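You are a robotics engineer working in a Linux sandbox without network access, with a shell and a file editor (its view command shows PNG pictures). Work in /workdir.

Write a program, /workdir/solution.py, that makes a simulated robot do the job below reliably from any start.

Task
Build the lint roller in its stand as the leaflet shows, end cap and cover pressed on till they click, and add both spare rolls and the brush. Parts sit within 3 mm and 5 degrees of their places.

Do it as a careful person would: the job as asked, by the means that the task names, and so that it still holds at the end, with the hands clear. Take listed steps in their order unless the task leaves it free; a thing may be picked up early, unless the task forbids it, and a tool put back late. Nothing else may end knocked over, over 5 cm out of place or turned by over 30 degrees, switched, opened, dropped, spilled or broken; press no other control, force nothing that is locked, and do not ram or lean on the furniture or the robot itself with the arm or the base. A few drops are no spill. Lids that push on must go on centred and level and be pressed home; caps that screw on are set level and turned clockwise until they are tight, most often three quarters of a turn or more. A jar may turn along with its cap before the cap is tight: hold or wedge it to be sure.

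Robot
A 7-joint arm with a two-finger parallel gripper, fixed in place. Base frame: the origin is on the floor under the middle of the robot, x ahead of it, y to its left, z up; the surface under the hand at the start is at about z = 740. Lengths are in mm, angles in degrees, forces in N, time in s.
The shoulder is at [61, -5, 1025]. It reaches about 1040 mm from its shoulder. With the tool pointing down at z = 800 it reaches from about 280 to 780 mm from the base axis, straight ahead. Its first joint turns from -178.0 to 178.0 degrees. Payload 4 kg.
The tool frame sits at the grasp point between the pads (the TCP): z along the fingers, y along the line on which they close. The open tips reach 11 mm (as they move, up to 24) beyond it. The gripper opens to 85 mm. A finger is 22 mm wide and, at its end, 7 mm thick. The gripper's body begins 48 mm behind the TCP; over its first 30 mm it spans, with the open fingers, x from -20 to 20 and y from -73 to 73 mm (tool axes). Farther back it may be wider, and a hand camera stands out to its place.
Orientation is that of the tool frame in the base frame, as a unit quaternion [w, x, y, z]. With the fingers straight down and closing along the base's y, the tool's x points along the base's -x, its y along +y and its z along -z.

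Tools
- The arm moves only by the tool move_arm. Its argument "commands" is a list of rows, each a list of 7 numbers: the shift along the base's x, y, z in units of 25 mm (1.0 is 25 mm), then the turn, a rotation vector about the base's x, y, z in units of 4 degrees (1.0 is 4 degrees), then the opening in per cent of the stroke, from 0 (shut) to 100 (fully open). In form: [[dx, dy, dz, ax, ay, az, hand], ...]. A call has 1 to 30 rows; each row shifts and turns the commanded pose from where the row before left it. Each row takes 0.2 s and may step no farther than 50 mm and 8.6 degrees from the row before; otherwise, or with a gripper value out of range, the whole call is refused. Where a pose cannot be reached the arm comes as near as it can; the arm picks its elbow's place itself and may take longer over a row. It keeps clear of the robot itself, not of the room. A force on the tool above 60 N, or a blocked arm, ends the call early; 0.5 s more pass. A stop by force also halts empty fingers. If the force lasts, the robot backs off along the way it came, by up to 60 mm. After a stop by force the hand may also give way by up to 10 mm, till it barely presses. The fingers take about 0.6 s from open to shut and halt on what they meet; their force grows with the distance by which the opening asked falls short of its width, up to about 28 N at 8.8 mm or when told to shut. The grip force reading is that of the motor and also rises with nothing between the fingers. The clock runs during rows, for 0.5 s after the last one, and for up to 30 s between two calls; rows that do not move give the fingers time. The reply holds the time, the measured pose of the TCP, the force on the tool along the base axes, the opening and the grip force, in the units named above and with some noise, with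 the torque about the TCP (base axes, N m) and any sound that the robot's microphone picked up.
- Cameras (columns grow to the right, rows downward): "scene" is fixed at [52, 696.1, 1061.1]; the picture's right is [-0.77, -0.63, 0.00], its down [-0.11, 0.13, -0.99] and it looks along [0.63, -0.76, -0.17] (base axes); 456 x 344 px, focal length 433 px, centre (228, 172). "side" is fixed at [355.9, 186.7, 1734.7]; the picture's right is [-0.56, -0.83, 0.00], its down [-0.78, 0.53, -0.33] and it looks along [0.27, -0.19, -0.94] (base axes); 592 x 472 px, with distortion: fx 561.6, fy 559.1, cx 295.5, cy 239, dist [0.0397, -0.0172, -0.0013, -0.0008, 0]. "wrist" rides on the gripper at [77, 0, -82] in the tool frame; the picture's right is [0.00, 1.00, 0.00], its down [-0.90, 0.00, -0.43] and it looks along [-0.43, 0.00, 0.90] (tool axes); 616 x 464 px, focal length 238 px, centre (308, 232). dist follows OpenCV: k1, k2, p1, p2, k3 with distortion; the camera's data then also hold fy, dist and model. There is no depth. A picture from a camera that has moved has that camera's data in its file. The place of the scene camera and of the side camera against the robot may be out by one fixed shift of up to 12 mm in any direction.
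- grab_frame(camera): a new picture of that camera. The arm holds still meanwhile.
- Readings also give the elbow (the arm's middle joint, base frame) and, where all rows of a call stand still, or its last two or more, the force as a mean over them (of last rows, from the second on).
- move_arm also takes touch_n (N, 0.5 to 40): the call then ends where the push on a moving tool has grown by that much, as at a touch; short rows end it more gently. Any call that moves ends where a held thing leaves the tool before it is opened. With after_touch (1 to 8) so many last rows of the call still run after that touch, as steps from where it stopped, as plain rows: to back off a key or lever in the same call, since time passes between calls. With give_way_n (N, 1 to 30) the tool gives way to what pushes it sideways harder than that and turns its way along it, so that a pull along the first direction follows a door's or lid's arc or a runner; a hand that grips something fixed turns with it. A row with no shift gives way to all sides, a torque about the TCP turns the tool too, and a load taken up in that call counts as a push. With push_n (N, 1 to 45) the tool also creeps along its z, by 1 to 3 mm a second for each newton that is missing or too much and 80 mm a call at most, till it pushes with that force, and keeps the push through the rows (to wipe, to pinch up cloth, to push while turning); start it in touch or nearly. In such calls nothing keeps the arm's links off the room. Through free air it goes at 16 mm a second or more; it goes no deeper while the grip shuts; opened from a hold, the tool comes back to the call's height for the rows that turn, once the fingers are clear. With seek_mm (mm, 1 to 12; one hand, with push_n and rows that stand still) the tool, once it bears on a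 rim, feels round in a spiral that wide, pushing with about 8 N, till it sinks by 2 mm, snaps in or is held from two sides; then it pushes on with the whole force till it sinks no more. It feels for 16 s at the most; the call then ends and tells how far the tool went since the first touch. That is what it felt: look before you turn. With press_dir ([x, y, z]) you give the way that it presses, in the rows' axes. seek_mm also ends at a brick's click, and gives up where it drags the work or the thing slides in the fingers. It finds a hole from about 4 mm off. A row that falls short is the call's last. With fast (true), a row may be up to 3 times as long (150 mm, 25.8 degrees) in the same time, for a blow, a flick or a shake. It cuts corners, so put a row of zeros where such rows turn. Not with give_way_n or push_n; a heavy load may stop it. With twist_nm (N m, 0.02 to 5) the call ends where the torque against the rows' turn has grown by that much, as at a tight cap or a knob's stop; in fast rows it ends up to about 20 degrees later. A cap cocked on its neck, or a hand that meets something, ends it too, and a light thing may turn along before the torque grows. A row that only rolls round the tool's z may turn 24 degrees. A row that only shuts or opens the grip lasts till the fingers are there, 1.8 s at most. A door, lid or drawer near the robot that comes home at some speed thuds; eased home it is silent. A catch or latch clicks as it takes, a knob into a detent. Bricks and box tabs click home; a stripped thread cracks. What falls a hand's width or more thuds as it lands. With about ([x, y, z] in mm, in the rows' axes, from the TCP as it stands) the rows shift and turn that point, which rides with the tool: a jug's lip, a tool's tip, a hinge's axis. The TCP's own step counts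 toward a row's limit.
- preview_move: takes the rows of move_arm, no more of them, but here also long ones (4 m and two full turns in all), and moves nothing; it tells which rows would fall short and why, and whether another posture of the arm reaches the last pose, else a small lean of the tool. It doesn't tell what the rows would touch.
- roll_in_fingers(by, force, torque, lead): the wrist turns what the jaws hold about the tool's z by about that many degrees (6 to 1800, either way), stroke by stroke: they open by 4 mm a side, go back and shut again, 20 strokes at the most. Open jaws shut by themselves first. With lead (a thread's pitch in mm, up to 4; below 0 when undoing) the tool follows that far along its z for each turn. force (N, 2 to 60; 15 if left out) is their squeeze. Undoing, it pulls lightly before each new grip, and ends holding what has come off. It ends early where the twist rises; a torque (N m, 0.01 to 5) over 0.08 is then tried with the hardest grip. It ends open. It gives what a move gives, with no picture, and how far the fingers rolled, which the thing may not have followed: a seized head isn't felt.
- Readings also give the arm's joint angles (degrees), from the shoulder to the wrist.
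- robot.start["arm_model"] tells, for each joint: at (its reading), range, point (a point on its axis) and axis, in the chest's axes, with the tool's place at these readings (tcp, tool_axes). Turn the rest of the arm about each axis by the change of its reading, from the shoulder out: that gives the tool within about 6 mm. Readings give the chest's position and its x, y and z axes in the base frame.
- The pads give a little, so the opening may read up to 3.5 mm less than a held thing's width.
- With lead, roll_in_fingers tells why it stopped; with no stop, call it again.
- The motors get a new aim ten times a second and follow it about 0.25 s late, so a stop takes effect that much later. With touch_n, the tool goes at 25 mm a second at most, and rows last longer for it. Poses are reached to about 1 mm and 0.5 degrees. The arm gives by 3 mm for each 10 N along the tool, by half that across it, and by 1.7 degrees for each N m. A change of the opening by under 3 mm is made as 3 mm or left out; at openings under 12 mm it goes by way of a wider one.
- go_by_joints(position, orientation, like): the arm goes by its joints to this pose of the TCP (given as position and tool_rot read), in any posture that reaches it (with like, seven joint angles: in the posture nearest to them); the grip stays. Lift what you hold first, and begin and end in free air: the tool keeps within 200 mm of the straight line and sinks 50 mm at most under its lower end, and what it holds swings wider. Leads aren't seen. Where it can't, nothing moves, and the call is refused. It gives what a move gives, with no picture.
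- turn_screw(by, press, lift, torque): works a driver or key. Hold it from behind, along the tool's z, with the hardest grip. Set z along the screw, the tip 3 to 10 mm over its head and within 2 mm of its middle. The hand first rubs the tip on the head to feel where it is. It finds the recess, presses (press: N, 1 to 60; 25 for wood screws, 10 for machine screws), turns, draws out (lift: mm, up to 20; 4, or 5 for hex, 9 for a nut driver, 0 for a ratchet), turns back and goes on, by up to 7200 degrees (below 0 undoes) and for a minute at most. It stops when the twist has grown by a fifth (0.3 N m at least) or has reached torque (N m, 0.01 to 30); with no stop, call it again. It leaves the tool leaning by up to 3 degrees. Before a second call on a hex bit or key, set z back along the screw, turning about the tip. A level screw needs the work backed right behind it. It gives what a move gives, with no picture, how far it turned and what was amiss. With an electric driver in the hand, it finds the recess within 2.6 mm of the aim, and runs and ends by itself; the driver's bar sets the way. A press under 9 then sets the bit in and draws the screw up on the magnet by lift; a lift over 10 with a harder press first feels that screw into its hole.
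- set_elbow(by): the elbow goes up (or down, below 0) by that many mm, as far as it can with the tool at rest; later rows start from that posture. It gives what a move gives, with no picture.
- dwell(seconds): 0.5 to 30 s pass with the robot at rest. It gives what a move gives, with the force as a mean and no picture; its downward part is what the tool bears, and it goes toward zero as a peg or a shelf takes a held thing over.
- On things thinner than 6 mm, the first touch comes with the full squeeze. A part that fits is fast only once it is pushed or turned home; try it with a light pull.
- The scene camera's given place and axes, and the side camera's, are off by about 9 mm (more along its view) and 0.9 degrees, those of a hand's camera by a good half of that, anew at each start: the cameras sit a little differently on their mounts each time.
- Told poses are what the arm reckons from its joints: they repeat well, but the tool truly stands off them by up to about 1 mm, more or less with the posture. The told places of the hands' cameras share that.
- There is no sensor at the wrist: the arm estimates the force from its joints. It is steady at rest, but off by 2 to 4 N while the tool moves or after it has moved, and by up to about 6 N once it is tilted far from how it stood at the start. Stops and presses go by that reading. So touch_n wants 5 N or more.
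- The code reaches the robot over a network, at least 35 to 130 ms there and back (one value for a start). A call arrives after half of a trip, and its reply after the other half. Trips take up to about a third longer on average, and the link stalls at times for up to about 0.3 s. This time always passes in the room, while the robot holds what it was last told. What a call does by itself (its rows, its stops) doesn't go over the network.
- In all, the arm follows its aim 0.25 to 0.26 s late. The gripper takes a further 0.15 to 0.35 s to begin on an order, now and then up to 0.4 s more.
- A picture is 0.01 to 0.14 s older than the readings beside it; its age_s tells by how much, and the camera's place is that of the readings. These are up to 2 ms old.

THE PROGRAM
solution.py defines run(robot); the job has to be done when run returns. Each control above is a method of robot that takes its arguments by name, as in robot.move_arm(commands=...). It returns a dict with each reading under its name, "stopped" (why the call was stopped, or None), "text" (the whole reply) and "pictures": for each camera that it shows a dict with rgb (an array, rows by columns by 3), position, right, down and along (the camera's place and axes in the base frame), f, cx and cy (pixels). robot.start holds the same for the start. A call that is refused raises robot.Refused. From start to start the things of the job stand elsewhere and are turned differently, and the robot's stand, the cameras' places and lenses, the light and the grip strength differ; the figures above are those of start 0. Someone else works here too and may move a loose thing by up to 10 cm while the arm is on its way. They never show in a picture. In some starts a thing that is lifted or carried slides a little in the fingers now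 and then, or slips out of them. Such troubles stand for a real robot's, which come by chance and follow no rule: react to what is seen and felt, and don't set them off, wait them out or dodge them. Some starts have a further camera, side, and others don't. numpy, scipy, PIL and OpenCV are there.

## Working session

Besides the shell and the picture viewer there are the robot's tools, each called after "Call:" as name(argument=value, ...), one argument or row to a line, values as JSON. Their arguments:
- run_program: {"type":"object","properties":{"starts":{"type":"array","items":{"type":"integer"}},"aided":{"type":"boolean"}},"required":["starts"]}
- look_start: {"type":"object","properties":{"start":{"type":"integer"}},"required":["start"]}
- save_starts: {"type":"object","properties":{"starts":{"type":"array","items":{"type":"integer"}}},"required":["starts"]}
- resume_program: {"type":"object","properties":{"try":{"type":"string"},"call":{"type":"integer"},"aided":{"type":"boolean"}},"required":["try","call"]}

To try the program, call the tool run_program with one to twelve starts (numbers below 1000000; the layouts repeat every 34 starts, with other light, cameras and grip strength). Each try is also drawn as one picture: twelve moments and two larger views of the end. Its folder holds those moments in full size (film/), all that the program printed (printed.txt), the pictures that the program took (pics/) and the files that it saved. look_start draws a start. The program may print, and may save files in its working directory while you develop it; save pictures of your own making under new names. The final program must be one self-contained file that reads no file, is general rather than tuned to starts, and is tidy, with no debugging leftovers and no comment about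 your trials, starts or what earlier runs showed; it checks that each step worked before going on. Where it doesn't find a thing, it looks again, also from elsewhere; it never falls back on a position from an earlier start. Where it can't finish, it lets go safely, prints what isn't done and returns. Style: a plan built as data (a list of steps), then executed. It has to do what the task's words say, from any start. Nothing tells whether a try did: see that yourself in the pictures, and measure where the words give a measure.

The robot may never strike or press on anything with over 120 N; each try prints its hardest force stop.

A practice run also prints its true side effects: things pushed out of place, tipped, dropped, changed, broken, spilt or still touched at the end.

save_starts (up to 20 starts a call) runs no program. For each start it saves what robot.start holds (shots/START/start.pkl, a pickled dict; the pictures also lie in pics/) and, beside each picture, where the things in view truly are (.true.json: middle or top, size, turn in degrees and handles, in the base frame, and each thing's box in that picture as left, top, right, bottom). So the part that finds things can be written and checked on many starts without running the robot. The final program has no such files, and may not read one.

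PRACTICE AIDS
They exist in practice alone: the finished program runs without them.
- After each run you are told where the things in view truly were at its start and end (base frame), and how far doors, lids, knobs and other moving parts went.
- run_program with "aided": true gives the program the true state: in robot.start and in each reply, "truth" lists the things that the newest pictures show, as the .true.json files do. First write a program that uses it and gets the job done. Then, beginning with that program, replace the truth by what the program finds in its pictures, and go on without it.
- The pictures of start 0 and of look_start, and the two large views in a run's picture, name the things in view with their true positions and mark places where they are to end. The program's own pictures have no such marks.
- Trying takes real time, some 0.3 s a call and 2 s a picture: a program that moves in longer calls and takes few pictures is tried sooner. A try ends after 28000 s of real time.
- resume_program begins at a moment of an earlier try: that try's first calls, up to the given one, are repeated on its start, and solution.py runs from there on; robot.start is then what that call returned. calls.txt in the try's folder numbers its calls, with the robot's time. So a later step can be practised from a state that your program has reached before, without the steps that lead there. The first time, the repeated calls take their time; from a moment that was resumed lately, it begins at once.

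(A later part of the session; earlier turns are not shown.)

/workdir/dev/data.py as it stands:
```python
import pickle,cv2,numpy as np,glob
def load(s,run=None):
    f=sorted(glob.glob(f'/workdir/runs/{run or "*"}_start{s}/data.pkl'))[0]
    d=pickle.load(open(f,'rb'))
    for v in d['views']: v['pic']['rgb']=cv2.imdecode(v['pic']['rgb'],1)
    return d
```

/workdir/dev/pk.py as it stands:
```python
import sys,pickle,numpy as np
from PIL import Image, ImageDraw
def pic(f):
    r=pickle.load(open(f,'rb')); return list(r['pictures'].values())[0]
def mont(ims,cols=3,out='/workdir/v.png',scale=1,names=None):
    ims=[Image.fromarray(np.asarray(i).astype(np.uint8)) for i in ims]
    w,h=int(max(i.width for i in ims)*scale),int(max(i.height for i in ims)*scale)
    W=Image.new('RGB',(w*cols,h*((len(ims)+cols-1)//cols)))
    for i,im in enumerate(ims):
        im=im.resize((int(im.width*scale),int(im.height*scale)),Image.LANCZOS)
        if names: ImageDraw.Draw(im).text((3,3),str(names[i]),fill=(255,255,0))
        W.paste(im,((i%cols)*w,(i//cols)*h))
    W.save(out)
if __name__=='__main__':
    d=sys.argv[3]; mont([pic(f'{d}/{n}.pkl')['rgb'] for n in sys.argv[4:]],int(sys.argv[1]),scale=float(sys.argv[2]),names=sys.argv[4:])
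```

```bash
cd /workdir && cat src/e_bench.py src/f_planning.py
```

```text
# ---------------------------------------------------------------- the bench

class Clutter:
    """Whatever else stands on the bench: the cells that no picture shows empty, piled up from its top."""

    def __init__(self, space, things):
        covered = [view.silhouettes(things, 3) for view in space.views]
        other = [1 - view.colours['bench'] for view in space.views]
        solid = space.gather([np.maximum(a, b) for a, b in zip(other, covered)])[0] > 0.9
        strange = space.gather([a * (1 - b) for a, b in zip(other, covered)])[0] > 0.3
        filled = solid & strange & ndimage.binary_erosion(space.bench, iterations=3)
        filled[0] = ndimage.binary_opening(filled[0], np.ones((3, 3)))
        for k in range(1, len(filled)):
            filled[k] &= filled[k - 1]
        self.standing, self.inland = (
            np.argwhere(ndimage.binary_erosion(cells, iterations=margin))[:, ::-1] * space.STEP[:2] + space.origin[:2]
            for cells, margin in ((filled[0], 3), (space.bench, 18)))
        self.origin, self.filled = space.origin, filled
        self.gap = ndimage.distance_transform_edt(~filled, Space.STEP[::-1]).astype(np.float32)

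    def distance(self, points):
        cells = ((points - self.origin) / Space.STEP).reshape(-1, 3).T[::-1]
        gap = ndimage.map_coordinates(self.gap, cells, order=1, mode='nearest')
        return (gap + np.maximum(cells[0] - len(self.gap) + 1, 0) * Space.STEP[2]).reshape(points.shape[:-1])


class Bench:
    """What is where: the stand with the parts built into it, the loose things, and the clutter."""

    def __init__(self, arm):
        self.arm, self.level, self.surveys = arm, TABLE, 0
        self.stand, self.built, self.loose, self.clutter, self.palette = None, [], [], None, None

    @property
    def things(self):
        return [*filter(None, [self.stand]), *self.built, *self.loose]

    def seat(self, step):
        base = next(thing for thing in self.things if thing.kind == step.on)
        return base.T @ shift(*step.seat)

    def overlook(self, bearing, radius, tilt):
        """Takes a picture from high over the bench."""
        chain = self.arm.chain
        goal = (shift(*chain.shoulder[:2], TABLE + 320) @ turn('z', bearing) @ shift(radius) @ turn('y', -tilt) @ DOWNWARD)
        self.arm.swing(chain.solve(goal[None], [bearing, 20, 0, 85, 0, 45, 0], 40)[0][0])
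        return self.arm.picture()

    def sweep(self):
        """Pictures along the bench to both of its ends, each time from somewhat other places."""
        arm, views, bearings = self.arm, [], []
        phase = self.surveys * 0.382 % 1
        self.surveys += 1
        arm.step(UP * max(TABLE + 320 - arm.T[2, 3], 0))
        arm.grip(STROKE)
        first = arm.chain.bearing(arm.T[:3, 3]) + 18 * phase
        for way in (np.arange(first, -100, -18), np.arange(first + 18, 110, 18)):
            for bearing in way:
                views.append(self.overlook(bearing, 420 + 40 * phase, 28))
                Palette(views).paint(views[-1])
                if (views[-1].colours['bench'] * views[-1].room)[:, 270:346].mean() < 0.06:
                    break
                bearings.append(bearing)
        return views + [self.overlook(bearing - 9, 630 - 50 * phase, 20) for bearing in sorted(bearings)[:0:-1]]

    def paint(self, views):
        for view in views:
            view.mask_hand()
        self.palette = Palette(views)
        for view in views:
            self.palette.paint(view)
        return Space(views, self.level)

    def survey(self):
        """Looks over the whole bench: finds the stand, how far the plan has come, and the parts still to go."""
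        views, lens = self.sweep(), self.arm.lens
        if not lens.calibrated:
            hand = hand_view(views)
            place_camera(lens, hand)
            space = self.paint(views)
            marks = space.search('roll', [])[:3] + space.search('handle', [])[:1]
            self.level = TABLE + calibrate(lens, hand, views, [thing for score, thing in marks if score > 0.6])
        space = self.paint(views)
        self.loose = find(space, 'leaflet', [])
        self.find_stand(space)
        if lens.calibrated and len(self.built) < len(PLAN):
            self.confirm(PLAN[len(self.built)], best_views(self.stand, views))
        wanted = [step.kind for step in PLAN[len(self.built):]]
        for kind in SHAPES:
            if kind in wanted:
                self.loose += find(space, kind, self.things, wanted.count(kind))
        if not lens.calibrated:
            self.level += calibrate(lens, hand, views, [t for t in self.things if t.kind not in ('leaflet', 'cover')])
            lens.calibrated = len(self.loose) >= len(wanted) - 2
        self.clutter = Clutter(space, self.things)
        return views

    def find_stand(self, space):
        if self.stand and self.measure_build(best_views(self.stand, space.views)):
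            return
        found = find(space, 'stand', self.loose)
        if not found:
            raise Trouble('the stand is not to be seen')
        self.stand = self.stand or found[0]
        self.move_stand(found[0].T)
        self.measure_build(best_views(self.stand, space.views))

    def move_stand(self, T):
        change = T @ inv(self.stand.T)
        for thing in (self.stand, *self.built):
            thing.T = change @ thing.T

    def measure_build(self, views):
        """Measures where the stand is and how the roller leans in it. Tells whether the stand was there."""
        stand, others = copy.copy(self.stand), self.things[1:]
        refine([stand], views, others, (10, 10, 0.1, 0.01, 0.01, 5))
        if match(stand, views, others).edges < 0.5:
            return False
        self.move_stand(stand.T)
        roller = [part for part, step in zip(self.built, PLAN) if 'handle' in (step.kind, step.on)]
        if roller:
            refine(roller, views, self.things, (0.15, 0.15, 0.01, 0.3, 0.3, 0.01), roller[0].T @ shift(z=15))
        return True

    def confirm(self, step, views):
        """Counts the step's part as built in if the pictures show it in its seat."""
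        part = Thing(step.kind, self.seat(step))
        refine([part], views, self.things, (0.5, 0.5, 0.3, 0.5, 0.5, 0.3), part.T, (8, 6, 4, 3, 2))
        seated = (match(part, views, self.things).edges > (0.3 if step.kind == 'cover' else 0.5)
                  and np.linalg.norm(part.middle - apply(self.seat(step), UP * part.length / 2)) < 5)
        if seated:
            self.built.append(part if step.kind == 'handle' else Thing(step.kind, self.seat(step)))
        return seated

    def look(self):
        view = self.arm.picture()
        self.palette.paint(view)
        return view

    def measure(self, part, view):
        """Measures a loose part anew from close by."""
        again = copy.copy(part)
        others = [thing for thing in self.things if thing is not part]
        refine([again], [view], others, (2, 2, 0.01, 0.01, 0.01, 2), reaches=(8, 6, 4, 3, 2, 2))
        seen, colour, edges = match(again, [view], others)
        if seen > 0.1 and colour + edges < (0.5 if part.kind == 'cover' else 0.9):
            raise Trouble(f'the {part.kind} is not where it was')
        part.T = again.T

    def check(self, view, load=None):
        """Makes sure that what the view shows of the bench is as it was."""
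        for thing in self.loose:
            if thing is not load and thing.kind != 'leaflet':
                seen, colour, edges = match(thing, [view], self.things)
                if seen > 0.6 and colour < 0.3 and edges < 0.35:
                    raise Trouble(f'the {thing.kind} has been moved')
        feet = np.c_[self.clutter.standing, np.full(len(self.clutter.standing), self.level + 4)]
        pixels = view.project(feet[np.linalg.norm(feet - self.arm.T[:3, 3], axis=1) < 300])
        if view.sample(view.colours['bench'] * view.room, pixels).sum() > 60:
            raise Trouble('something on the bench has been moved')


# ---------------------------------------------------------------- planning

# Where on its axis each part is held, and the opening that is asked for to hold it.
HOLDS = dict(handle=(135, 0), spool=(66, 0), roll=(68, 36), cap=(11, 0), cover=(75, 51), brush=(95, 0))
TILTS = (-75, -60, -45, -30, -15, 0, 10, 20, 30, 40, 50, 62, 75, 88)
STAND_OFF, LIFT, HOVER, PLAY = 120.0, 70.0, 14.0, 18.0

# Grip.T is the tool in the part's axes; a Station is a grip's pose, spun about the part's axis, with its postures.
Grip = namedtuple('Grip', 'T width opening cost')
Station = namedtuple('Station', 'cost grip part spin tool clear raised')


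def grips_for(part, tilts, opening=0.0):
    """Ways to hold a part, with the tool tilted off its axis and the finger tips kept off the bench."""
    height = HOLDS[part.kind][0]
    half = next(s.half for s in part.shape if s.z0 < height < s.z1)
    room = apply(part.T, UP * height)[2] - part.skin(8)[:, 2].min() - 2.5
    ideal = 10 if lean_of(part.T) < 45 else 70
    bites = [20] if room > 25 else [min(room, 20), min(room, 20) - 3]
    for side, tilt, bite in itertools.product([0] if part.kind in ROUND else [0, 90], tilts, bites):
        width = 2 * half[0 if side else 1]
        T = shift(z=height) @ turn('z', side) @ turn('y', -tilt) @ DOWNWARD @ shift(z=bite - finger_tip(width))
        yield Grip(T, width, max(width + PLAY, opening), 0.2 * abs(abs(tilt) - ideal) + 4 * (tilt < 0) + bites[0] - bite)


def way_out(tool):
    """The direction in which the open hand leaves a part: half way between up and straight back."""
    return unit(UP - tool[..., :3, 2])


def carried(poses, balls):
    centres = balls[:, :3] @ poses[..., :3, :3].swapaxes(-1, -2) + poses[..., None, :3, 3]
    return np.concatenate([centres, np.broadcast_to(balls[:, 3:], (*centres.shape[:-1], 1))], -1)


def strain(q):
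    """How poorly a posture suits fine straight moves: wrist or elbow straight, joints near their ends."""
    swivel, elbow, twisted, wrist, roll = np.moveaxis(np.abs(q[..., 2:]), -1, 0)
    return (12 * ramp(wrist, 22, 6) + 25 * ramp(elbow, 32, 8) + 15 * ramp(wrist, 100, 112) + 15 * ramp(elbow, 130, 140)
            + 15 * ramp(np.maximum(roll, twisted), 135, 170) + 0.03 * (swivel + twisted + roll))


class Planner:
    """Chooses grips and ways that keep the arm clear of everything on the bench."""

    def __init__(self, arm, bench):
        self.arm, self.chain, self.bench = arm, arm.chain, bench

    def gaps(self, balls, things):
        """Least distances of sets of balls from the bench top, from the clutter and from each of the things."""
        centres, radii = balls[..., :3], balls[..., 3]
        gaps = [centres[..., 2] - self.bench.level + 3 * (radii < 4), self.bench.clutter.distance(centres) + 2]
        for thing in things:
            gap = np.linalg.norm(centres - thing.middle, axis=-1) - thing.radius
            near = gap - radii < 30
            gap[near] = thing.distance(centres[near])
            gaps.append(gap)
        return np.stack([(gap - radii).min(-1) for gap in gaps], -1)

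    def forearm(self, q):
        joints = self.chain.forward(q)[1]
        centres = np.linspace(joints[:, 3], joints[:, 5], 6, axis=1)
        return np.concatenate([centres, np.full((*centres.shape[:2], 1), 52)], -1)

    def stations(self, part, poses, grip, rise, others, before):
        """The best way to have the grip on the part at one of the poses, coming from a posture before; or None.

        The open hand has to come and go along its way out, and the shut one to rise straight up.
        """
        spins = range(0, 360, 15 if part.kind in ROUND else 180)
        options = [(T, spin) for T in poses for spin in spins]
        tools = np.array([T @ turn('z', spin) @ grip.T for T, spin in options])
        keep = np.flatnonzero(tools[:, 2, 2] < 0.05)
        gaps = np.full((len(tools), 2 + len(others)), np.inf)
        opened, shut = hand_balls(grip.opening), hand_balls(grip.width)
        outward, upward = way_out(tools), np.tile(UP, (len(tools), 1))
        for balls, ways, lengths in ((opened, outward, np.arange(0, STAND_OFF + 1, 24)),
                                     (shut, upward, np.linspace(0, rise, 4))):
            for length in lengths:
                swept = carried(moved(tools[keep], length * ways[keep]), balls)
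                gaps[keep] = np.minimum(gaps[keep], self.gaps(swept, others))
                keep = keep[gaps[keep].min(1) > 3]
        if not len(keep) or (distance_to(part.shape, apply(grip.T, opened[:, :3])) - opened[:, 3]).min() < 3:
            return None
        q, short = self.chain.postures(tools[keep])
        index = np.repeat(keep, q.shape[1])[short.ravel() < 1]
        q = q[short < 1]
        if not len(q):
            return None
        clear, far = self.chain.solve(moved(tools[index], STAND_OFF * outward[index]), q, 12)
        raised, high = self.chain.solve(moved(tools[index], rise * UP), q, 12)
        strains = np.max([strain(k) for k in (q, clear, raised)], 0)
        turned = np.maximum(np.abs(clear - q), np.abs(raised - q)).max(1)
        cost = (60 * np.exp(-gaps[index] / 6).sum(1) + strains + 30 * ramp(turned, 35, 70)
                + 0.04 * np.abs(q - before).max(1)
                + 1e3 * ((np.maximum(far, high) > 1) | (self.gaps(self.forearm(q), others).min(1) < 10)))
        k = np.argmin(cost)
        if cost[k] < 1e3:
            return Station(cost[k], grip, *options[index[k]], tools[index[k]], clear[k], raised[k])

    def transfer(self, part, starts, goals, rise, grips):
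        """The best pair of stations that takes the part from a start to a goal in one grip, with its cost."""
        others = [thing for thing in self.bench.things if thing is not part]
        picks = filter(None, (self.stations(part, starts, grip, LIFT, others, self.arm.q) for grip in grips))
        best = np.inf, None, None
        for pick in sorted(picks, key=lambda pick: pick.cost + pick.grip.cost):
            if pick.cost + pick.grip.cost < best[0]:
                place = self.stations(part, goals, pick.grip, rise, others, pick.raised)
                if place and pick.cost + pick.grip.cost + place.cost < best[0]:
                    best = pick.cost + pick.grip.cost + place.cost, pick, place
        return best

    def build_in(self, part, step):
        either_end = part.kind in ('spool', 'roll') and lean_of(part.T) > 45
        starts = [part.T, flipped(part).T][:1 + either_end]
        return self.transfer(part, starts, [self.bench.seat(step)], step.entry + HOVER, grips_for(part, TILTS))

    def park(self, part):
        """A transfer to a free spot, for a part that cannot be built in from where and how it is."""
        height = HOLDS[part.kind][0]
        point, spot = apply(part.T, UP * height), self.free_spot(part)
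        starts, tilts, opening = [part.T], TILTS, 0.0
        if lean_of(part.T) > 45:
            starts = [shift(*point) @ turn('z', skew) @ shift(*-point) @ part.T for skew in (0, -13, 13, -26, 26)]
            tilts, opening = range(30, 151, 12), STROKE
        lowered = moved(part.T, np.r_[-part.middle[:2], 0])
        goals = [shift(*spot[:2]) @ turn('z', yaw) @ lowered for yaw in range(0, 360, 30 if len(starts) > 1 else 360)]
        return self.transfer(part, starts, goals, LIFT, grips_for(part, tilts, opening))

    def free_spot(self, part):
        """The roomiest spot on the bench within easy reach."""
        spots = np.c_[self.bench.clutter.inland, np.full(len(self.bench.clutter.inland), self.bench.level + 10)]
        others = [thing for thing in self.bench.things if thing is not part]
        room = np.min([self.bench.clutter.distance(spots)] + [thing.distance(spots) for thing in others], 0)
        reach = np.linalg.norm((spots - self.chain.shoulder)[:, :2], axis=1)
        return spots[np.argmax(np.minimum(room, 110) - 0.3 * np.abs(reach - 560).clip(60)
                               - 0.02 * np.linalg.norm(spots - self.bench.stand.middle, axis=1))]

    def route(self, goal, load=None):
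        """Postures to pass on the way to a goal posture: straight there, or over the top of what is in the way."""
        balls, others = hand_balls(self.arm.opening), [thing for thing in self.bench.things if thing is not load]
        if load:
            points = apply(inv(self.arm.T), load.skin(12))
            balls = np.vstack([balls, np.c_[points, np.full(len(points), 4.0)]])
        ends = np.array([self.arm.q, goal])
        tools = self.chain.forward(ends)[0]

        def clearance(q):
            path = self.chain.forward(q)[0]
            return self.gaps(np.concatenate([carried(path, balls), self.forearm(q)], 1), others).min(1), path[:, :3, 3]

        def spare(a, b):
            gaps, path = clearance(np.linspace(a, b, int(np.abs(b - a).max() / 1.5) + 2))
            off_ends = np.linalg.norm(path[:, None] - tools[:, :3, 3], axis=2)
            return (gaps - (0.5 * end_gaps + 0.2 * off_ends).min(1).clip(None, 28)).min()

        end_gaps, ladders = clearance(ends)[0], []
        for q in ends:
            rungs = [(0, np.inf, q)]
            for lift, pull in itertools.product((50, 110, 180, 260), (0, 0.6)):
                top = self.chain.lifted(q, lift, pull * lift)
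                rungs.append((lift * (1 + pull), spare(q, top), top))
            ladders.append(rungs)
        best = -12, None
        for (_, up, a), (_, down, b) in sorted(itertools.product(*ladders), key=lambda pair: pair[0][0] + pair[1][0]):
            least = min(up, down, spare(a, b)) if min(up, down) > best[0] else -np.inf
            if least > best[0]:
                best = least, [a, b, goal]
            if least > 0:
                break
        if best[1] is None:
            raise Trouble('no clear way for the arm')
        return best[1]

    def travel(self, goal, load=None):
        for posture in self.route(goal, load):
            if np.abs(posture - self.arm.q).max() > 0.7:
                self.arm.swing(posture)
```

```bash
cd /workdir && cat src/g_job.py && cat dev/log.py dev/rec.py dev/build.py
```

```text
# ---------------------------------------------------------------- the job

class Builder:
    """Carries out the steps of the plan, and checks each of them."""

    ATTEMPTS = 7

    def __init__(self, robot):
        self.arm = Arm(robot)
        self.bench = Bench(self.arm)
        self.planner = Planner(self.arm, self.bench)
        self.load = self.in_hand = self.origin = None
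        self.informed, self.wary = False, True

    def achieve(self, number, step):
        """Does one step, looking again and starting over where it goes wrong. Tells whether it is done."""
        clicks = self.arm.clicks
        for attempt in range(self.ATTEMPTS):
            self.wary = attempt < 2
            try:
                if not self.informed:
                    self.bench.survey()
                    self.informed = True
                if len(self.bench.built) == number:
                    self.build_in(step)
                if step.click and self.arm.clicks == clicks:
                    self.press_home(self.bench.built[number])
                return True
            except Trouble as trouble:
                print(f'{step.text}: {trouble}')
                self.informed = False
                self.let_go()
        return False

    def build_in(self, step):
        for _ in range(3):
            parts = [part for part in self.bench.loose if part.kind == step.kind]
            if not parts:
                raise Trouble(f'no {step.kind} is to be seen')
            plans = [(*self.planner.build_in(part, step), part) for part in parts]
            _, pick, place, part = min(plans, key=lambda plan: plan[0])
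            if pick:
                self.pick(part, pick)
                self.insert(step, place)
                return
            _, pick, place = self.planner.park(part)
            if not pick:
                break
            self.pick(part, pick)
            self.set_down(place)
        raise Trouble(f'the {step.kind} cannot be taken where it is')

    # ------------------------------------------------------------ taking and leaving

    def pick(self, part, station):
        arm, bench, grip = self.arm, self.bench, station.grip
        on_part = inv(part.T) @ station.tool
        self.planner.travel(station.clear)
        arm.grip(grip.opening)
        view = bench.look()
        bench.measure(part, view)
        if self.wary:
            bench.check(view)
        tool = part.T @ on_part
        arm.move(moved(tool, 15 * way_out(tool)))
        if not arm.move(tool, pace=4, touch_n=8) and arm.miss(tool) > 4:
            raise Trouble('the hand met something on its way')
        arm.settle(tool)
        bench.measure(part, bench.look())
        off = (inv(arm.T) @ part.T @ on_part)[:3, 3]
        if np.linalg.norm(off) > 6:
            raise Trouble(f'the {part.kind} has shifted')
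        arm.grip(HOLDS[part.kind][1])
        if not -7 < arm.opening - grip.width < 3:
            raise Trouble(f'the fingers did not close on the {part.kind}')
        self.load, self.in_hand, self.origin = part, shift(off[0], 0, off[2]) @ inv(grip.T), station._replace(tool=arm.T)
        arm.step(LIFT * UP)

    def carry(self, posture):
        self.load.T = self.arm.T @ self.in_hand
        self.planner.travel(posture, self.load)

    def measure_load(self, view):
        """Measures how the part sits in the fingers, in case it has slid or swung between the pads."""
        part = self.load
        others = [thing for thing in self.bench.things if thing is not part]
        part.T = view.tool @ self.in_hand
        fits = [(match(part, [view], others).edges + 0.08, part.T)]
        for tries in ([(0, 0, 0)], itertools.product((-5, 0, 5), (-4, 2, 8), (-16, -8, 0, 8, 16))):
            for x, z, pivot in tries:
                guess = Thing(part.kind, view.tool @ shift(x, 0, z) @ turn('y', pivot) @ self.in_hand)
                refine([guess], [view], others, (0.5, 0.05, 0.5, 0.01, 1, 0.01), view.tool, (8, 5, 3, 2))
                fits.append((match(guess, [view], others).edges - 0.003 * np.linalg.norm([x, z, pivot]), guess.T))
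            if max(edges for edges, _ in fits) > 0.7:
                break
        part.T = max(fits, key=lambda fit: fit[0])[1]
        self.in_hand = inv(view.tool) @ part.T

    def release(self):
        arm, self.load = self.arm, None
        arm.grip(min(arm.opening + PLAY, STROKE))
        arm.step(STAND_OFF * way_out(arm.T))

    def set_down(self, station):
        part = self.load
        self.carry(station.raised)
        self.measure_load(self.bench.look())
        tool = station.tool @ inv(station.grip.T) @ inv(self.in_hand)
        self.arm.move(moved(tool, 15 * UP))
        self.arm.move(moved(tool, -1 * UP), pace=3, touch_n=6)
        part.T = station.tool @ inv(station.grip.T)
        self.release()

    def let_go(self):
        """Puts back what the hand holds, and draws it away from everything."""
        try:
            if self.load and self.arm.opening > HOLDS[self.load.kind][1] + 1:
                self.arm.step(20 * UP)
                self.set_down(self.origin)
            else:
                self.release()
        except Trouble:
            self.arm.step((self.bench.level - self.arm.T[2, 3]) * UP, pace=5, touch_n=6)
            self.release()

    # ------------------------------------------------------------ building in

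    def insert(self, step, station):
        arm, bench, part = self.arm, self.bench, self.load
        self.carry(station.raised)
        for _ in range(3):
            view = bench.look()
            self.measure_load(view)
            if not bench.measure_build([view]):
                raise Trouble('the stand is not where it was')
            if self.wary:
                bench.check(view, part)
            seat = bench.seat(step)
            tool, axis = seat @ turn('z', station.spin) @ inv(self.in_hand), seat[:3, 2]
            if self.slide_in(step, tool, axis):
                break
            arm.move(moved(tool, (step.entry + HOVER) * axis), pace=10)
        else:
            raise Trouble(f'the {part.kind} does not go in')
        self.release()
        bench.loose.remove(part)
        view = bench.look()
        if not (bench.measure_build([view]) and bench.confirm(step, [view])):
            raise Trouble(f'the {part.kind} is not in its seat')
        bench.measure_build([view])

    def slide_in(self, step, tool, axis):
        """Lowers the part along the axis to where the tool pose seats it, feeling for the way where it sticks."""
        arm = self.arm

        def left():
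            return (arm.T[:3, 3] - tool[:3, 3]) @ axis

        slack = 5 if step.kind == 'cap' else 7
        arm.settle(moved(tool, (step.entry + 8) * axis))
        for feel in (True, True, False):
            arm.step(-(left() + 2) * axis, pace=4, touch_n=6)
            if left() > slack and feel:
                arm.feel(-axis)
            if left() < slack:
                return True
        return False

    def press_home(self, part):
        """Presses on the top of a part with the shut finger tips until it clicks."""
        arm, top = self.arm, apply(part.T, UP * part.length)
        edges = [(tilt, shift(z=part.length + 12) @ turn('y', -tilt) @ DOWNWARD @ shift(min(tilt, 8), 0, -finger_tip(0)))
                 for tilt in (0, 12, 24, 36)]
        others = [thing for thing in self.bench.things if thing is not part]
        stations = [self.planner.stations(part, [part.T], Grip(T, 0, 0, tilt / 2), 20, others, arm.q) for tilt, T in edges]
        if not any(stations):
            raise Trouble(f'the top of the {part.kind} is out of reach')
        station = min(filter(None, stations), key=lambda station: station.cost + station.grip.cost)
        arm.grip(0)
        self.planner.travel(station.raised)
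        arm.settle(station.tool)
        clicks, rest = arm.clicks, arm.force
        arm.step(-20 * UP, pace=2, touch_n=6)
        pushed = np.zeros(3)
        while arm.clicks == clicks and (arm.force - rest)[2] < 50 and pushed[2] > -55 and 'blocked' not in arm.stopped:
            by = np.r_[(station.tool - arm.T)[:2, 3], -2.5]
            arm.step(by)
            pushed += by
        arm.step(-pushed, pace=5)
        arm.step(STAND_OFF * way_out(arm.T))
        if arm.clicks == clicks:
            raise Trouble(f'the {part.kind} did not click')


def run(robot):
    builder = Builder(robot)
    for number, step in enumerate(PLAN):
        if not builder.achieve(number, step):
            print('Not done:', '; '.join(step.text for step in PLAN[number:]))
            return
    print('The lint roller is built.')
import time as _t
np.set_printoptions(precision=2,suppress=True,linewidth=200)
_L=open('log.txt','w'); _B=[None]
def _log(*a):
    b=_B[0]; print('%3d'%(b.arm.robot.n if b else 0),*a,file=_L,flush=True)
_NAMES={'roller stand':'stand','roller handle':'handle','spool':'spool','sticky roll':'roll','end cap':'cap','roller cover':'cover','clothes brush':'brush'}
def _tr(t):
    tr=[x for x in (_B[0].arm.robot.truth or []) if _NAMES.get(x['name'])==t.kind]
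    if not tr: return ''
    x=min(tr,key=lambda x:np.linalg.norm(x['centre']-t.middle)); return 'est-true %s tilt %s/%.1f'%(t.middle-x['centre'],x.get('tilt'),lean_of(t.T))
def _wrap(cls,name,after,before=None):
    f=getattr(cls,name)
    def g(self,*a,**k):
        s=before(self,*a,**k) if before else None
        try: r=f(self,*a,**k)
        except Trouble as e: _log(name,'TROUBLE',e); raise
        after(self,r,s,*a,**k); return r
    setattr(cls,name,g)
def _m(t,v): return 'm %.2f %.2f %.2f'%tuple(match(t,v,_B[0].bench.things))
def _d(A,B): return '%s %s'%(B[:3,3]-A[:3,3],rotation_between(A,B))
_i=Builder.__init__
def _init(self,robot): _B[0]=self; _i(self,robot)
Builder.__init__=_init
_wrap(Bench,'survey',lambda s,r,_:_log('survey',len(r),'level %.1f'%s.level,len(s.built),[(t.kind,t.middle[:2].round().tolist(),round(lean_of(t.T))) for t in [s.stand]+s.loose]))
_wrap(Bench,'measure',lambda s,r,T,p,v:_log('  measure',p.kind,_d(T,p.T),_m(p,[v]),_tr(p)),lambda s,p,v:p.T)
_wrap(Bench,'measure_build',lambda s,r,T,v:_log('  build',r,_d(T[0],s.stand.T),_m(s.stand,v),*(['tip',apply(s.built[0].T,UP*170)-apply(T[1],UP*170),'off',apply(inv(s.stand.T)@s.built[0].T,UP*170)-[-95,0,184],_m(s.built[0],v)] if s.built else [])),lambda s,v:(s.stand.T,s.built and s.built[0].T))
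_wrap(Bench,'confirm',lambda s,r,_,st,v:_log('  confirm',st.kind,r,_m(s.built[-1] if r else Thing(st.kind,s.seat(st)),v),_tr(s.built[-1]) if r else ''))
_wrap(Bench,'check',lambda *a:None)
_wrap(Builder,'measure_load',lambda s,r,H,v:_log('  load',s.load.kind,_d(H[0],s.in_hand),H[1],'->',_m(s.load,[v]),_tr(s.load)),lambda s,v:(s.in_hand,_m(Thing(s.load.kind,v.tool@s.in_hand),[v])))
_wrap(Builder,'pick',lambda s,r,_,p,st:_log('picked',p.kind,'cost %.0f'%st.cost,'tilt %.0f'%(180-lean_of(st.tool)),'op',s.arm.opening,s.arm.q.round()))
_wrap(Builder,'slide_in',lambda s,r,_,st,tool,ax:_log('slid',st.kind,r,_d(tool,s.arm.T),'F',s.arm.force,s.arm.stopped[:50],'clicks',s.arm.clicks,s.arm.q.round()))
_wrap(Arm,'feel',lambda s,r,T,d:_log('  FEEL',_d(T,s.T),s.stopped),lambda s,d:s.T)
_wrap(Builder,'press_home',lambda s,r,_,p:_log('pressed',p.kind))
_wrap(Builder,'set_down',lambda s,r,_,p:_log('set down'))
_wrap(Builder,'achieve',lambda s,r,t,n,st:_log('== step',n,r,'%.0fs'%(_t.time()-t)),lambda s,n,st:_t.time())
for _n in ('insert','build_in','let_go'): _wrap(Builder,_n,lambda *a:None)
import pickle as _pk, time as _time
class _Rec:
    """dev only: logs every call and reply"""
    def __init__(s, robot):
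        s._r=robot; s.Refused=robot.Refused; s.start=robot.start; s._f=open('rec.pkl','wb'); s._put('start',{},robot.start); s.n=0; s.truth=robot.start.get('truth')
    def _put(s,name,kw,r):
        r=dict(r)
        if name=='start': r.pop('pictures')
        elif r.get('pictures'): r['pictures']={k:{**p,'rgb':cv2.imencode('.png',np.asarray(p['rgb']))[1]} for k,p in r['pictures'].items()}
        _pk.dump((name,kw,r),s._f); s._f.flush()
    def __getattr__(s,name):
        def call(**kw):
            try: r=getattr(s._r,name)(**kw)
            except s.Refused as e: s._put(name,kw,dict(refused=str(e))); raise
            s.n+=1; s._put(name,kw,r); s.truth=r.get('truth',s.truth)
            return r
        return call
_run=run
def run(robot): _run(_Rec(robot))
import glob,sys
def source(upto='z'):
    return ''.join(open(f).read() for f in sorted(glob.glob('/workdir/src/*.py')) if f.split('/')[-1][0]<=upto)
if __name__=='__main__':
    s=source()
    for f in sys.argv[1:]: s+='\n\n'+open(f).read()
    open('/workdir/solution.py','w').write(s); compile(s,'solution.py','exec')
```

```bash
cd /workdir && cat dev/replay.py dev/show.py dev/lib.py dev/tp.py; ls runs | tail -30; ls dev
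```

```text
from lib import *
import glob
def records(folder):
    out=[]
    with open(f'{folder}/rec.pkl','rb') as f:
        while True:
            try: out.append(pickle.load(f))
            except EOFError: return out
class End(Exception): pass
class Replay:
    class Refused(Exception): pass
    def __init__(s,folder,strict=True):
        s.recs=records(folder if '/' in folder else '/workdir/runs/'+folder); s.start=s.recs[0][2]; s.i=0; s.truth=s.start.get('truth'); s.seen={}; s.n=0
    def __getattr__(s,name):
        def call(**kw):
            s.i+=1; s.n+=1
            if s.i>=len(s.recs): raise End('end')
            n,k,r=s.recs[s.i]
            if n!=name: raise End(f'diverged at {s.i}: {n} vs {name}')
            if 'refused' in r: raise s.Refused(r['refused'])
            r=dict(r); s.truth=r.get('truth',s.truth)
            for t in r.get('truth') or []: s.seen[(t['name'],tuple(np.round(np.array(t['centre'])/20)))]=t
            if r.get('pictures'): r['pictures']={k:{**p,'rgb':cv2.imdecode(p['rgb'],1)} for k,p in r['pictures'].items()}
            return r
        return call
def topmap(b,z=1.6):
    h=b.clutter.filled.sum(0)*8; im=cv2.applyColorMap(np.clip(h,0,255).astype(np.uint8),cv2.COLORMAP_TURBO)[...,::-1].copy()
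    im=cv2.resize(im,None,fx=z,fy=z,interpolation=cv2.INTER_NEAREST)
    for t in b.things:
        for u in ((t.skin(5)-b.clutter.origin)/Space.STEP+.5)*z:
            if 0<=u[1]<im.shape[0] and 0<=u[0]<im.shape[1]: im[int(u[1]),int(u[0])]=255
    return im.transpose(1,0,2)[::-1,::-1]
ALL=['handle','spool','roll','cap','cover','roll','roll','brush']
from replay import *
# show.py folder cols scale call...
recs=[r for r in records('/workdir/runs/'+sys.argv[1]) if 'refused' not in r[2]]; ims=[]; names=[]
for n in map(int,sys.argv[4:]):
    name,kw,r=recs[n]
    if name!='grab_frame':
        print(n,name,{k:(v if k!='commands' else (len(v),np.round(v[0],2))) for k,v in kw.items()},r['position'],r['wrist_force'],r['opening'],r['stopped'],r.get('heard')); continue
    im=cv2.imdecode(r['pictures']['wrist']['rgb'],1); ims.append((255*(im/255.)**.7).astype(np.uint8)); names.append(n)
if ims: mont(ims,int(sys.argv[2]),scale=float(sys.argv[3]),names=names)
import sys,pickle,time,types; sys.path.insert(0,'/workdir/dev')
import build
exec(compile(build.source(),'sol','exec'))
from data import load
from pk import mont,pic
np.set_printoptions(precision=2,suppress=True,linewidth=170)
NAMES={'roller stand':'stand','roller handle':'handle','spool':'spool','sticky roll':'roll','end cap':'cap','roller cover':'cover','clothes brush':'brush'}
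def true_things(truth):
    out=[]
    for t in truth:
        if t['name'] not in NAMES: continue
        k=NAMES[t['name']]; c=t['centre']
        if any(o.kind==k and np.linalg.norm(o.middle-c)<20 for o in out): continue
        if k=='cover': T=shift(c[0],c[1],767.3)@turn('z',t['yaw'])@turn('y',90)@shift(z=-52.8)
        else: T=shift(c[0],c[1],740)@turn('z',t['yaw'])
        out.append(Thing(k,T))
    return out
def tool_pose(st):
    q=st['tool_rot']; return pose(st['position'],Rotation.from_quat([*q[1:],q[0]]).as_matrix())
def views_of(s):
    d=load(s); st=pickle.load(open(f'/workdir/shots/{s}/start.pkl','rb'))
    lens=Lens(); lens.note(tool_pose(st),st['pictures']['wrist'])
    for v in d['views']: lens.note(tool_pose(v['state']),v['pic'])
    V=[]
    for v in d['views']:
        V.append(View(v['pic'],lens,v['state']['opening'])); V[-1].name=v['name']
    return d,lens,V
def overlay(v,things,z=1,gamma=1,mask=False,col=(255,0,0)):
    im=(255*(v.rgb/255.)**gamma).astype(np.uint8)
    if mask: im[v.room==0]=im[v.room==0]//2+np.array([0,0,90],np.uint8)
    im=cv2.resize(im,None,fx=z,fy=z,interpolation=cv2.INTER_CUBIC)
    for t in things:
        P,_=v.contour_of(t,things)
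        for u in (v.project(P)+.5)*z:
            if z>=2: cv2.circle(im,(int(u[0]),int(u[1])),1,col,-1)
            else: im[int(u[1]),int(u[0])]=col
    return im
from replay import *
def world(s):
    level,th,cl,start,q=pickle.load(open(f'w{s}.pkl','rb'))
    arm=Arm(types.SimpleNamespace(start=start)); arm.q=q; arm.T=arm.chain.forward(q[None])[0][0]; b=Bench(arm); b.level=level; th=[Thing(*t) for t in th]; b.stand=th[0]; b.loose=th[1:]
    b.clutter=Clutter.__new__(Clutter); b.clutter.__dict__=cl
    return arm,b,Planner(arm,b)
def desc(arm,st):
    z=st.tool[:3,2]; return '%.0f/t%.0f'%(st.cost,np.degrees(np.arccos(-z[2])))
if __name__=='__main__':
  for s in sys.argv[1:]:
    arm,b,P=world(s); t0=time.time(); print(s,end=' ')
    def go(q,load=None):
        try: r=P.route(q,load); n=len({tuple(x) for x in r}-{tuple(arm.q)})
        except Trouble: n='X'
        arm.q=q; arm.T=arm.chain.forward(q[None])[0][0]; return n
    for step in PLAN:
        for k in range(2):
            c=[(P.build_in(p,step),p) for p in b.loose if p.kind==step.kind]; (cost,pick,place),p=min(c,key=lambda x:x[0][0])
            if pick: break
            cost,pick,place=P.park(p); print('PARK',p.kind,cost,pick and desc(arm,pick),end=' ')
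            if not pick: break
            p.T=place.part
        if not pick: print('FAIL',step.kind,end=' ')
        else:
            arm.opening=pick.grip.opening; a=go(pick.clear); arm.q=pick.raised; arm.T=moved(pick.tool,UP*LIFT); p.T=moved(p.T,UP*LIFT); arm.opening=pick.grip.width; c=go(place.raised,p); arm.q=place.clear; arm.T=arm.chain.forward(arm.q[None])[0][0]
            print(step.kind[:3],desc(arm,pick),desc(arm,place),f'[{a}{c}]',end=' ')
        p.T=b.seat(step); b.loose.remove(p); b.built.append(p)
    print('%.0fs'%(time.time()-t0),flush=True)
009_start0
010_start0
011_start0
012_start0
013_start1
013_start11
013_start13
013_start15
013_start16
013_start19
013_start2
013_start3
013_start4
013_start6
013_start7
013_start9
014_start12
014_start13
014_start14
014_start15
014_start16
014_start17
014_start18
014_start19
014_start20
014_start21
014_start22
014_start23
015_start12
015_start17
D.pkl
D2.pkl
ba.py
ba0.pkl
ba1.pkl
ba10.pkl
ba11.pkl
ba2.pkl
ba3.pkl
ba4.pkl
ba5.pkl
ba6.pkl
ba7.pkl
ba8.pkl
ba9.pkl
base.py
build.py
cls.py
col.py
data.py
dims.py
dims2.py
e1.py
e2.py
e3.py
exp0.py
kin.py
lib.py
log.py
mont.py
pads.py
pk.py
rec.py
replay.py
show.py
t.py
t2.py
t3.py
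tp.py
vis0.py
w12.pkl
w13.pkl
w14.pkl
w15.pkl
w16.pkl
w17.pkl
w18.pkl
w19.pkl
w20.pkl
w21.pkl
w22.pkl
w23.pkl
```

```bash
cd /workdir && cat runs/015_start17/log.txt | cut -c1-230; ls runs/015_start17 runs/015_start17/film
```

```text
 30   build True [-0.01  0.    0.08] [-0.  0. -0.] m 5.74 1.00 0.86
 30 survey 13 level 739.9 0 [('stand', [625.0, -109.0], 0), ('leaflet', [872.0, -113.0], 29), ('handle', [626.0, 238.0], 0), ('roll', [730.0, -322.0], 0), ('roll', [600.0, -350.0], 0), ('roll', [518.0, -204.0], 0), ('spool', [541.
 34   measure handle [-0.01 -0.34 -0.  ] [0. 0. 0.] m 1.00 0.87 0.99 est-true [-0.23 -0.35 -0.64] tilt 0/0.0
 40   measure handle [-0.07  0.18 -0.  ] [-0.  0.  0.] m 0.96 0.98 0.94 est-true [-0.3  -0.17 -0.64] tilt 0/0.0
 42 picked handle cost 2 tilt 10 op 12.1 [20. 39. -4. 70.  1. 61.  7.]
 45   load handle [ 0.58 -0.02 -0.05] [ 0.   -0.08  0.  ] m 0.94 0.96 0.63 -> m 0.93 0.96 0.93 est-true [ 0.72 -0.49 -0.7 ] tilt 0/0.2
 45   build True [ 0.09 -0.27  0.  ] [-0.    0.   -0.07] m 0.84 0.98 0.85
 49 slid handle True [ 0.74 -0.08  0.06] [-0.19  0.1   0.04] F [-1.2  1.1  3.8]  clicks 0 [-3. 35. -1. 88.  0. 47.  4.]
 52   build True [-0.18  0.02 -0.  ] [-0.    0.   -0.09] m 1.00 0.79 0.78
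 52   confirm handle True m 1.00 0.98 0.99 est-true [ 0.17 -0.03 -0.53] tilt 0/0.1
 52   build True [-0.09  0.    0.  ] [-0.    0.    0.09] m 0.80 0.98 0.94 tip [0.09 0.   0.  ] off [0.32 0.41 0.02] m 1.00 0.98 0.99
 52 == step 0 True 80s
 55   measure spool [ 0.23 -0.47 -0.  ] [-0.  0. -0.] m 1.00 1.00 0.88 est-true [ 0.02  0.1  -0.49] tilt 0/0.0
 61   measure spool [0.17 0.06 0.  ] [-0. -0.  0.] m 1.00 0.97 0.88 est-true [ 0.19  0.16 -0.49] tilt 0/0.0
 63 picked spool cost 3 tilt 10 op 29.5 [ -3.  28.   4. 105.  -1.  37.  -8.]
 67   load spool [ 0.1   0.   -0.03] [-0.    0.57 -0.  ] m 0.90 0.97 0.75 -> m 0.90 0.96 0.87 est-true [-0.48 -0.24 -0.79] tilt 0/0.6
 67   build True [ 0.35  0.15 -0.  ] [-0.    0.   -0.08] m 0.79 0.98 0.91 tip [ 0.26  0.17 -0.  ] off [0.29 0.19 0.02] m 0.82 0.97 1.00
 69 slid spool True [0.54 0.12 0.24] [ 0.02 -0.09 -0.08] F [0.1 0.3 2.5]  clicks 0 [-2. 35. -1. 86. -0. 50.  4.]
 72   build True [ 0.03  0.09 -0.  ] [-0.    0.    0.03] m 0.79 0.98 0.89 tip [-0.02  0.34 -0.  ] off [0.05 0.21 0.02] m 1.00 0.24 0.69
 72   confirm spool True m 0.86 0.95 0.92 est-true [ 0.5   0.35 -0.39] tilt 0/0.1
 72   build True [ 0. -0. -0.] [-0.  0. -0.] m 0.79 0.98 0.89 tip [ 0.17 -0.14 -0.  ] off [0.2  0.36 0.02] m 0.32 0.70 0.90
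 72 == step 1 True 34s
 76   measure roll [ 0.06 -0.03 -0.  ] [ 0.  0. -0.] m 1.00 0.88 0.96 est-true [-0.    0.01 -0.49] tilt 0/0.0
 82 measure TROUBLE the roll is not where it was
 82 pick TROUBLE the roll is not where it was
 82 build_in TROUBLE the roll is not where it was
112   build True [-0.18 -0.18  0.05] [-0.   -0.    0.08] m 5.13 0.98 0.83 tip [-0.38 -0.15  0.05] off [0.16 0.3  0.02] m 2.46 0.89 0.87
112   confirm roll False m 4.00 0.04 0.26 
112 survey 13 level 739.9 2 [('stand', [625.0, -109.0], 0), ('leaflet', [870.0, -104.0], 29), ('roll', [600.0, -350.0], 0), ('roll', [730.0, -322.0], 0), ('roll', [515.0, -267.0], 90), ('brush', [498.0, -385.0], 0), ('cap', [745.0
116   measure roll [ 0.2   0.18 -0.  ] [0. 0. 0.] m 1.00 1.00 0.99 est-true [-0.16  0.08 -0.49] tilt 0/0.0
122   measure roll [0.06 0.17 0.  ] [-0. -0. -0.] m 1.00 0.98 0.97 est-true [-0.1   0.25 -0.48] tilt 0/0.0
124 picked roll cost 2 tilt 10 op 40.9 [-33.  46.   0.  68.  -1.  55.   4.]
127   load roll [-6.    0.   -4.21] [ 0.   -5.49  0.  ] m 0.83 0.92 0.44 -> m 0.82 0.95 0.57 est-true [-2.53 -0.62  3.51] tilt 0/5.5
127   build True [-0.05  0.09 -0.  ] [-0.    0.    0.02] m 0.79 0.98 0.89 tip [ 0.88 -0.01 -0.01] off [0.29 1.27 0.02] m 0.20 0.62 0.95
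132   FEEL [-3.7  0.6 -8.5] [-0.23 -0.35  0.08] stopped in row 3: it sank and bears again, or is held from two sides; the commanded pose is now the measured one
134   FEEL [ -5.    2.2 -77.4] [-0.66 -0.37 -0.2 ] 
134 slid roll True [-8.22  2.9  -1.92] [-1.18 -0.89  0.33] F [ 0.1 -3.9  2.5]  clicks 0 [-2. 32. -1. 96.  1. 37.  3.]
137   build True [-0.07 -0.39  0.01] [-0.    0.    0.11] m 0.81 0.97 0.87 tip [-1.34  0.05  0.01] off [-0.19  0.2   0.02] m 0.39 0.72 0.79
137   confirm roll True m 0.76 0.89 0.97 est-true [ 0.86  0.03 -0.33] tilt 0/0.1
137   build True [ 0.02 -0.    0.01] [-0.    0.   -0.02] m 0.78 0.98 0.88 tip [-0.31  0.01  0.01] off [-0.21 -0.16  0.02] m 0.34 0.85 0.92
137 == step 2 True 184s
141   measure cap [-0.2   0.33 -0.  ] [-0. -0. -0.] m 1.00 1.00 0.96 est-true [-0.15  0.27 -0.44] tilt 0/0.0
147   measure cap [ 0.77 -0.27  0.  ] [-0. -0.  0.] m 1.00 1.00 0.80 est-true [ 0.61 -0.   -0.44] tilt 0/0.0
149 picked cap cost 20 tilt 10 op 37.6 [-11.  56.   2.  54.  -2.  60.  -2.]
152   load cap [-2.15 -0.02  1.48] [0.   1.85 0.  ] m 0.94 0.90 0.26 -> m 1.00 0.90 0.86 est-true [-0.1  -0.34 -2.02] tilt 1/2.1
152   build True [ 0.2 -0.1 -0. ] [-0.    0.   -0.16] m 0.78 0.98 0.88 tip [-0.25  0.13 -0.  ] off [-0.45 -0.86  0.02] m 0.08 0.63 1.00
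156 slid cap True [ 0.29  0.06 -0.54] [-0.08 -0.52  0.16] F [-1.1  0.4  5.2]  clicks 0 [-3. 32. -3. 82.  1. 57.  3.]
159   build True [ 0.    0.36 -0.  ] [-0.   0.   0.1] m 0.78 0.99 0.92 tip [-0.22  0.33 -0.  ] off [-0.43 -0.91  0.02] m 0.24 0.84 0.75
159   confirm cap True m 1.00 1.00 0.55 est-true [-0.84  0.59 -1.28] tilt 0/0.4
159   build True [-0. -0. -0.] [-0.  0. -0.] m 0.78 0.99 0.92 tip [ 0.91 -0.35  0.  ] off [-0.05 -0.02  0.02] m 0.08 0.54 1.00
173 pressed cap
173 == step 3 True 50s
177   measure cover [ 0.23 -1.32 -0.  ] [ 0.   -0.   -0.34] m 1.00 0.98 0.76 est-true [-0.59 -1.03  0.03] tilt 90/90.0
183   measure cover [0.39 1.03 0.  ] [-0.    0.   -0.05] m 1.00 0.75 0.79 est-true [-0.24  0.02  0.04] tilt 90/90.0
185 picked cover cost 17 tilt 28 op 54.4 [ -6.  33.   1. 114. -53.  35. -65.]
192   load cover [-0.63  0.    0.  ] [0.   0.05 0.  ] m 0.89 0.60 0.47 -> m 0.89 0.60 0.63 est-true [-0.02 -0.23 -1.22] tilt 0/0.2
192   build True [-0.66 -0.53  0.01] [-0.   -0.    0.04] m 0.36 0.78 0.83 tip [-0.37 -0.16  0.01] off [-0.41  0.34  0.02] m 0.07 0.50 0.85
196 slid cover True [0.49 0.22 0.86] [ 0.2  -0.1  -0.19] F [1.4 3.5 1.3] stopped in row 28: the force on the tool changed b clicks 1 [ 24.  37.   6. 128. -55. -49.  12.]
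199   build True [ 0.85 -0.12  0.01] [-0.   -0.   -0.11] m 0.64 0.97 0.82 tip [ 0.67 -0.35  0.01] off [-0.17 -0.03  0.02] m 0.11 0.00 0.79
199   confirm cover True m 0.66 0.19 0.85 est-true [ 0.36 -0.31 -1.17] tilt 0/0.1
199   build True [0.01 0.03 0.01] [-0.   -0.   -0.01] m 0.64 0.97 0.82 tip [ 0.11 -0.24  0.01] off [0.1  0.04 0.02] m 0.11 0.00 0.81
216 pressed cover
216 == step 4 True 75s
219   measure roll [-0.33  0.29 -0.  ] [-0. -0. -0.] m 1.00 0.99 0.98 est-true [-0.7  -0.29 -0.49] tilt 0/0.0
225   measure roll [ 0.17 -0.2   0.  ] [ 0.  0. -0.] m 1.00 0.99 0.96 est-true [-0.54 -0.49 -0.49] tilt 0/0.0
227 picked roll cost 6 tilt 40 op 40.9 [-55.  59. -37.  67.  -2.  35.  57.]
230   load roll [-0.63  0.02  0.99] [-0.   -0.26 -0.  ] m 0.85 0.78 0.57 -> m 0.85 0.77 0.73 est-true [-0.63 -0.55 -1.31] tilt 1/0.2
230   build True [-0.53  0.3   0.02] [0.   0.   0.11] m 0.39 0.99 0.87 tip [0.06 0.33 0.02] off [0.09 0.81 0.02] m 0.11 0.00 0.79
235   FEEL [-2.7 -0.5 -5.8] [-0.05 -1.28 -2.88] 
237   FEEL [  3.3  -2.4 -34. ] [ 2.27  1.39 -0.5 ] 
237 slid roll True [ 0.25 -1.39 -3.25] [ 2.09  0.17 -3.31] F [-2.2  1.5  7.1]  clicks 2 [-46.  71. -47.  60.   4.  74. 107.]
240   build True [-0.19 -0.01  0.01] [-0.    0.   -0.02] m 0.76 0.86 0.84 tip [-0.22 -0.27  0.01] off [0.35 0.74 0.02] m 0.21 0.01 0.81
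240   confirm roll True m 0.95 0.83 0.91 est-true [-0.61 -1.08 -2.29] tilt 0/0.0
240   build True [-0.   -0.02  0.01] [-0.  0. -0.] m 0.70 0.92 0.88 tip [ 0.   -0.02  0.01] off [0.35 0.74 0.02] m 0.21 0.01 0.80
240 == step 5 True 104s
244   measure roll [-0.51  0.7  -0.  ] [ 0.   -0.   -0.26] m 1.00 1.00 0.91 est-true [-0.42  0.37 -0.08] tilt 90/90.0
250   measure roll [ 0.24 -0.11 -0.  ] [-0.    0.   -0.05] m 1.00 0.94 0.88 est-true [-0.14  0.26 -0.08] tilt 90/90.0
252 picked roll cost 27 tilt 28 op 40.9 [-14.  40.  -4.  98.  43.  47.  64.]
256   load roll [ 2.81 -0.03 17.56] [ 0.   10.13 -0.  ] m 0.87 0.73 0.33 -> m 0.90 0.97 0.67 est-true [ 2.24  8.23 -6.11] tilt 0/10.1
256   build True [0.08 0.06 0.01] [0.   0.   0.01] m 0.28 0.91 0.65 tip [-0.03  0.44  0.01] off [-0.03  0.67  0.02] m 0.34 0.60 0.85
261   FEEL [-1.4  5.5 -5.6] [ 0.2  -0.88  1.04] stopped in row 3: it sank and bears again, or is held from two sides; the commanded pose is now the measured one
263   FEEL [  2.1  -2.  -38.7] [1.16 1.58 1.38] stopped in row 3: it sank and bears again, or is held from two sides; the commanded pose is now the measured one
263 slid roll True [ 1.48  3.71 -7.42] [0.93 0.22 2.82] F [-3.7  1.6  2.3] stopped in row 3: it sank and bears again, or is h clicks 2 [-54.  78. -51.  52.   0.  80. 108.]
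266   build True [-0.47 -0.21  0.01] [-0.    0.   -0.06] m 0.75 0.81 0.81 tip [-0.39 -0.29  0.01] off [0.05 0.65 0.02] m 0.33 0.61 0.70
266   confirm roll True m 0.93 0.92 0.85 est-true [-0.53 -0.2  -2.26] tilt 0/0.0
266   build True [-0.01 -0.01  0.02] [-0.    0.    0.01] m 0.66 0.90 0.92 tip [ 0.   -0.04  0.02] off [0.09 0.67 0.02] m 0.33 0.61 0.70
266 == step 6 True 87s
270   measure brush [-0.28  0.63 -0.  ] [-0.    0.    0.81] m 1.00 0.95 0.95 est-true [-0.76  0.33 -0.89] tilt 0/0.0
276   measure brush [-0.17 -0.05 -0.  ] [ 0.    0.   -0.23] m 1.00 0.83 0.82 est-true [-0.93  0.28 -0.89] tilt 0/0.0
278 picked brush cost 5 tilt 10 op 22.0 [-60.  47. -28.  66.  11.  71.  88.]
281   load brush [ 0.  0. -0.] [0. 0. 0.] m 0.83 1.00 0.72 -> m 0.83 1.00 0.72 est-true [-0.34  0.04  0.29] tilt 0/0.1
281   build True [0.03 0.48 0.02] [-0.   0.  -0.1] m 0.53 0.74 0.95 tip [0.2  0.49 0.02] off [0.09 0.67 0.02] m 0.00 0.00 0.00
285 slid brush True [ 0.12 -0.26  0.43] [-0.01 -0.1   0.03] F [0.5 1.7 4.2]  clicks 2 [-27.  54.  -5.  58.  -5.  72. 118.]
288   build True [-0.04 -0.11  0.01] [0.   0.   0.03] m 0.78 0.73 0.77 tip [0.12 0.24 0.01] off [-0.26  0.89  0.02] m 0.15 0.10 0.78
288   confirm brush True m 1.00 0.93 0.88 est-true [-0.35 -0.09 -0.61] tilt 0/0.0
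288   build True [-0.02  0.05  0.01] [ 0.    0.   -0.02] m 0.71 0.76 0.86 tip [0.16 0.01 0.  ] off [-0.21  1.03  0.02] m 0.15 0.10 0.78
288 == step 7 True 28s
runs/015_start17:
calls.txt
film
film.png
log.txt
pics
printed.txt
rec.pkl
solution.py

runs/015_start17/film:
00_0s.png
01_18s.png
02_55s.png
03_74s.png
04_103s.png
05_128s.png
06_170s.png
07_223s.png
08_276s.png
09_327s.png
10_419s.png
11_470s.png
```

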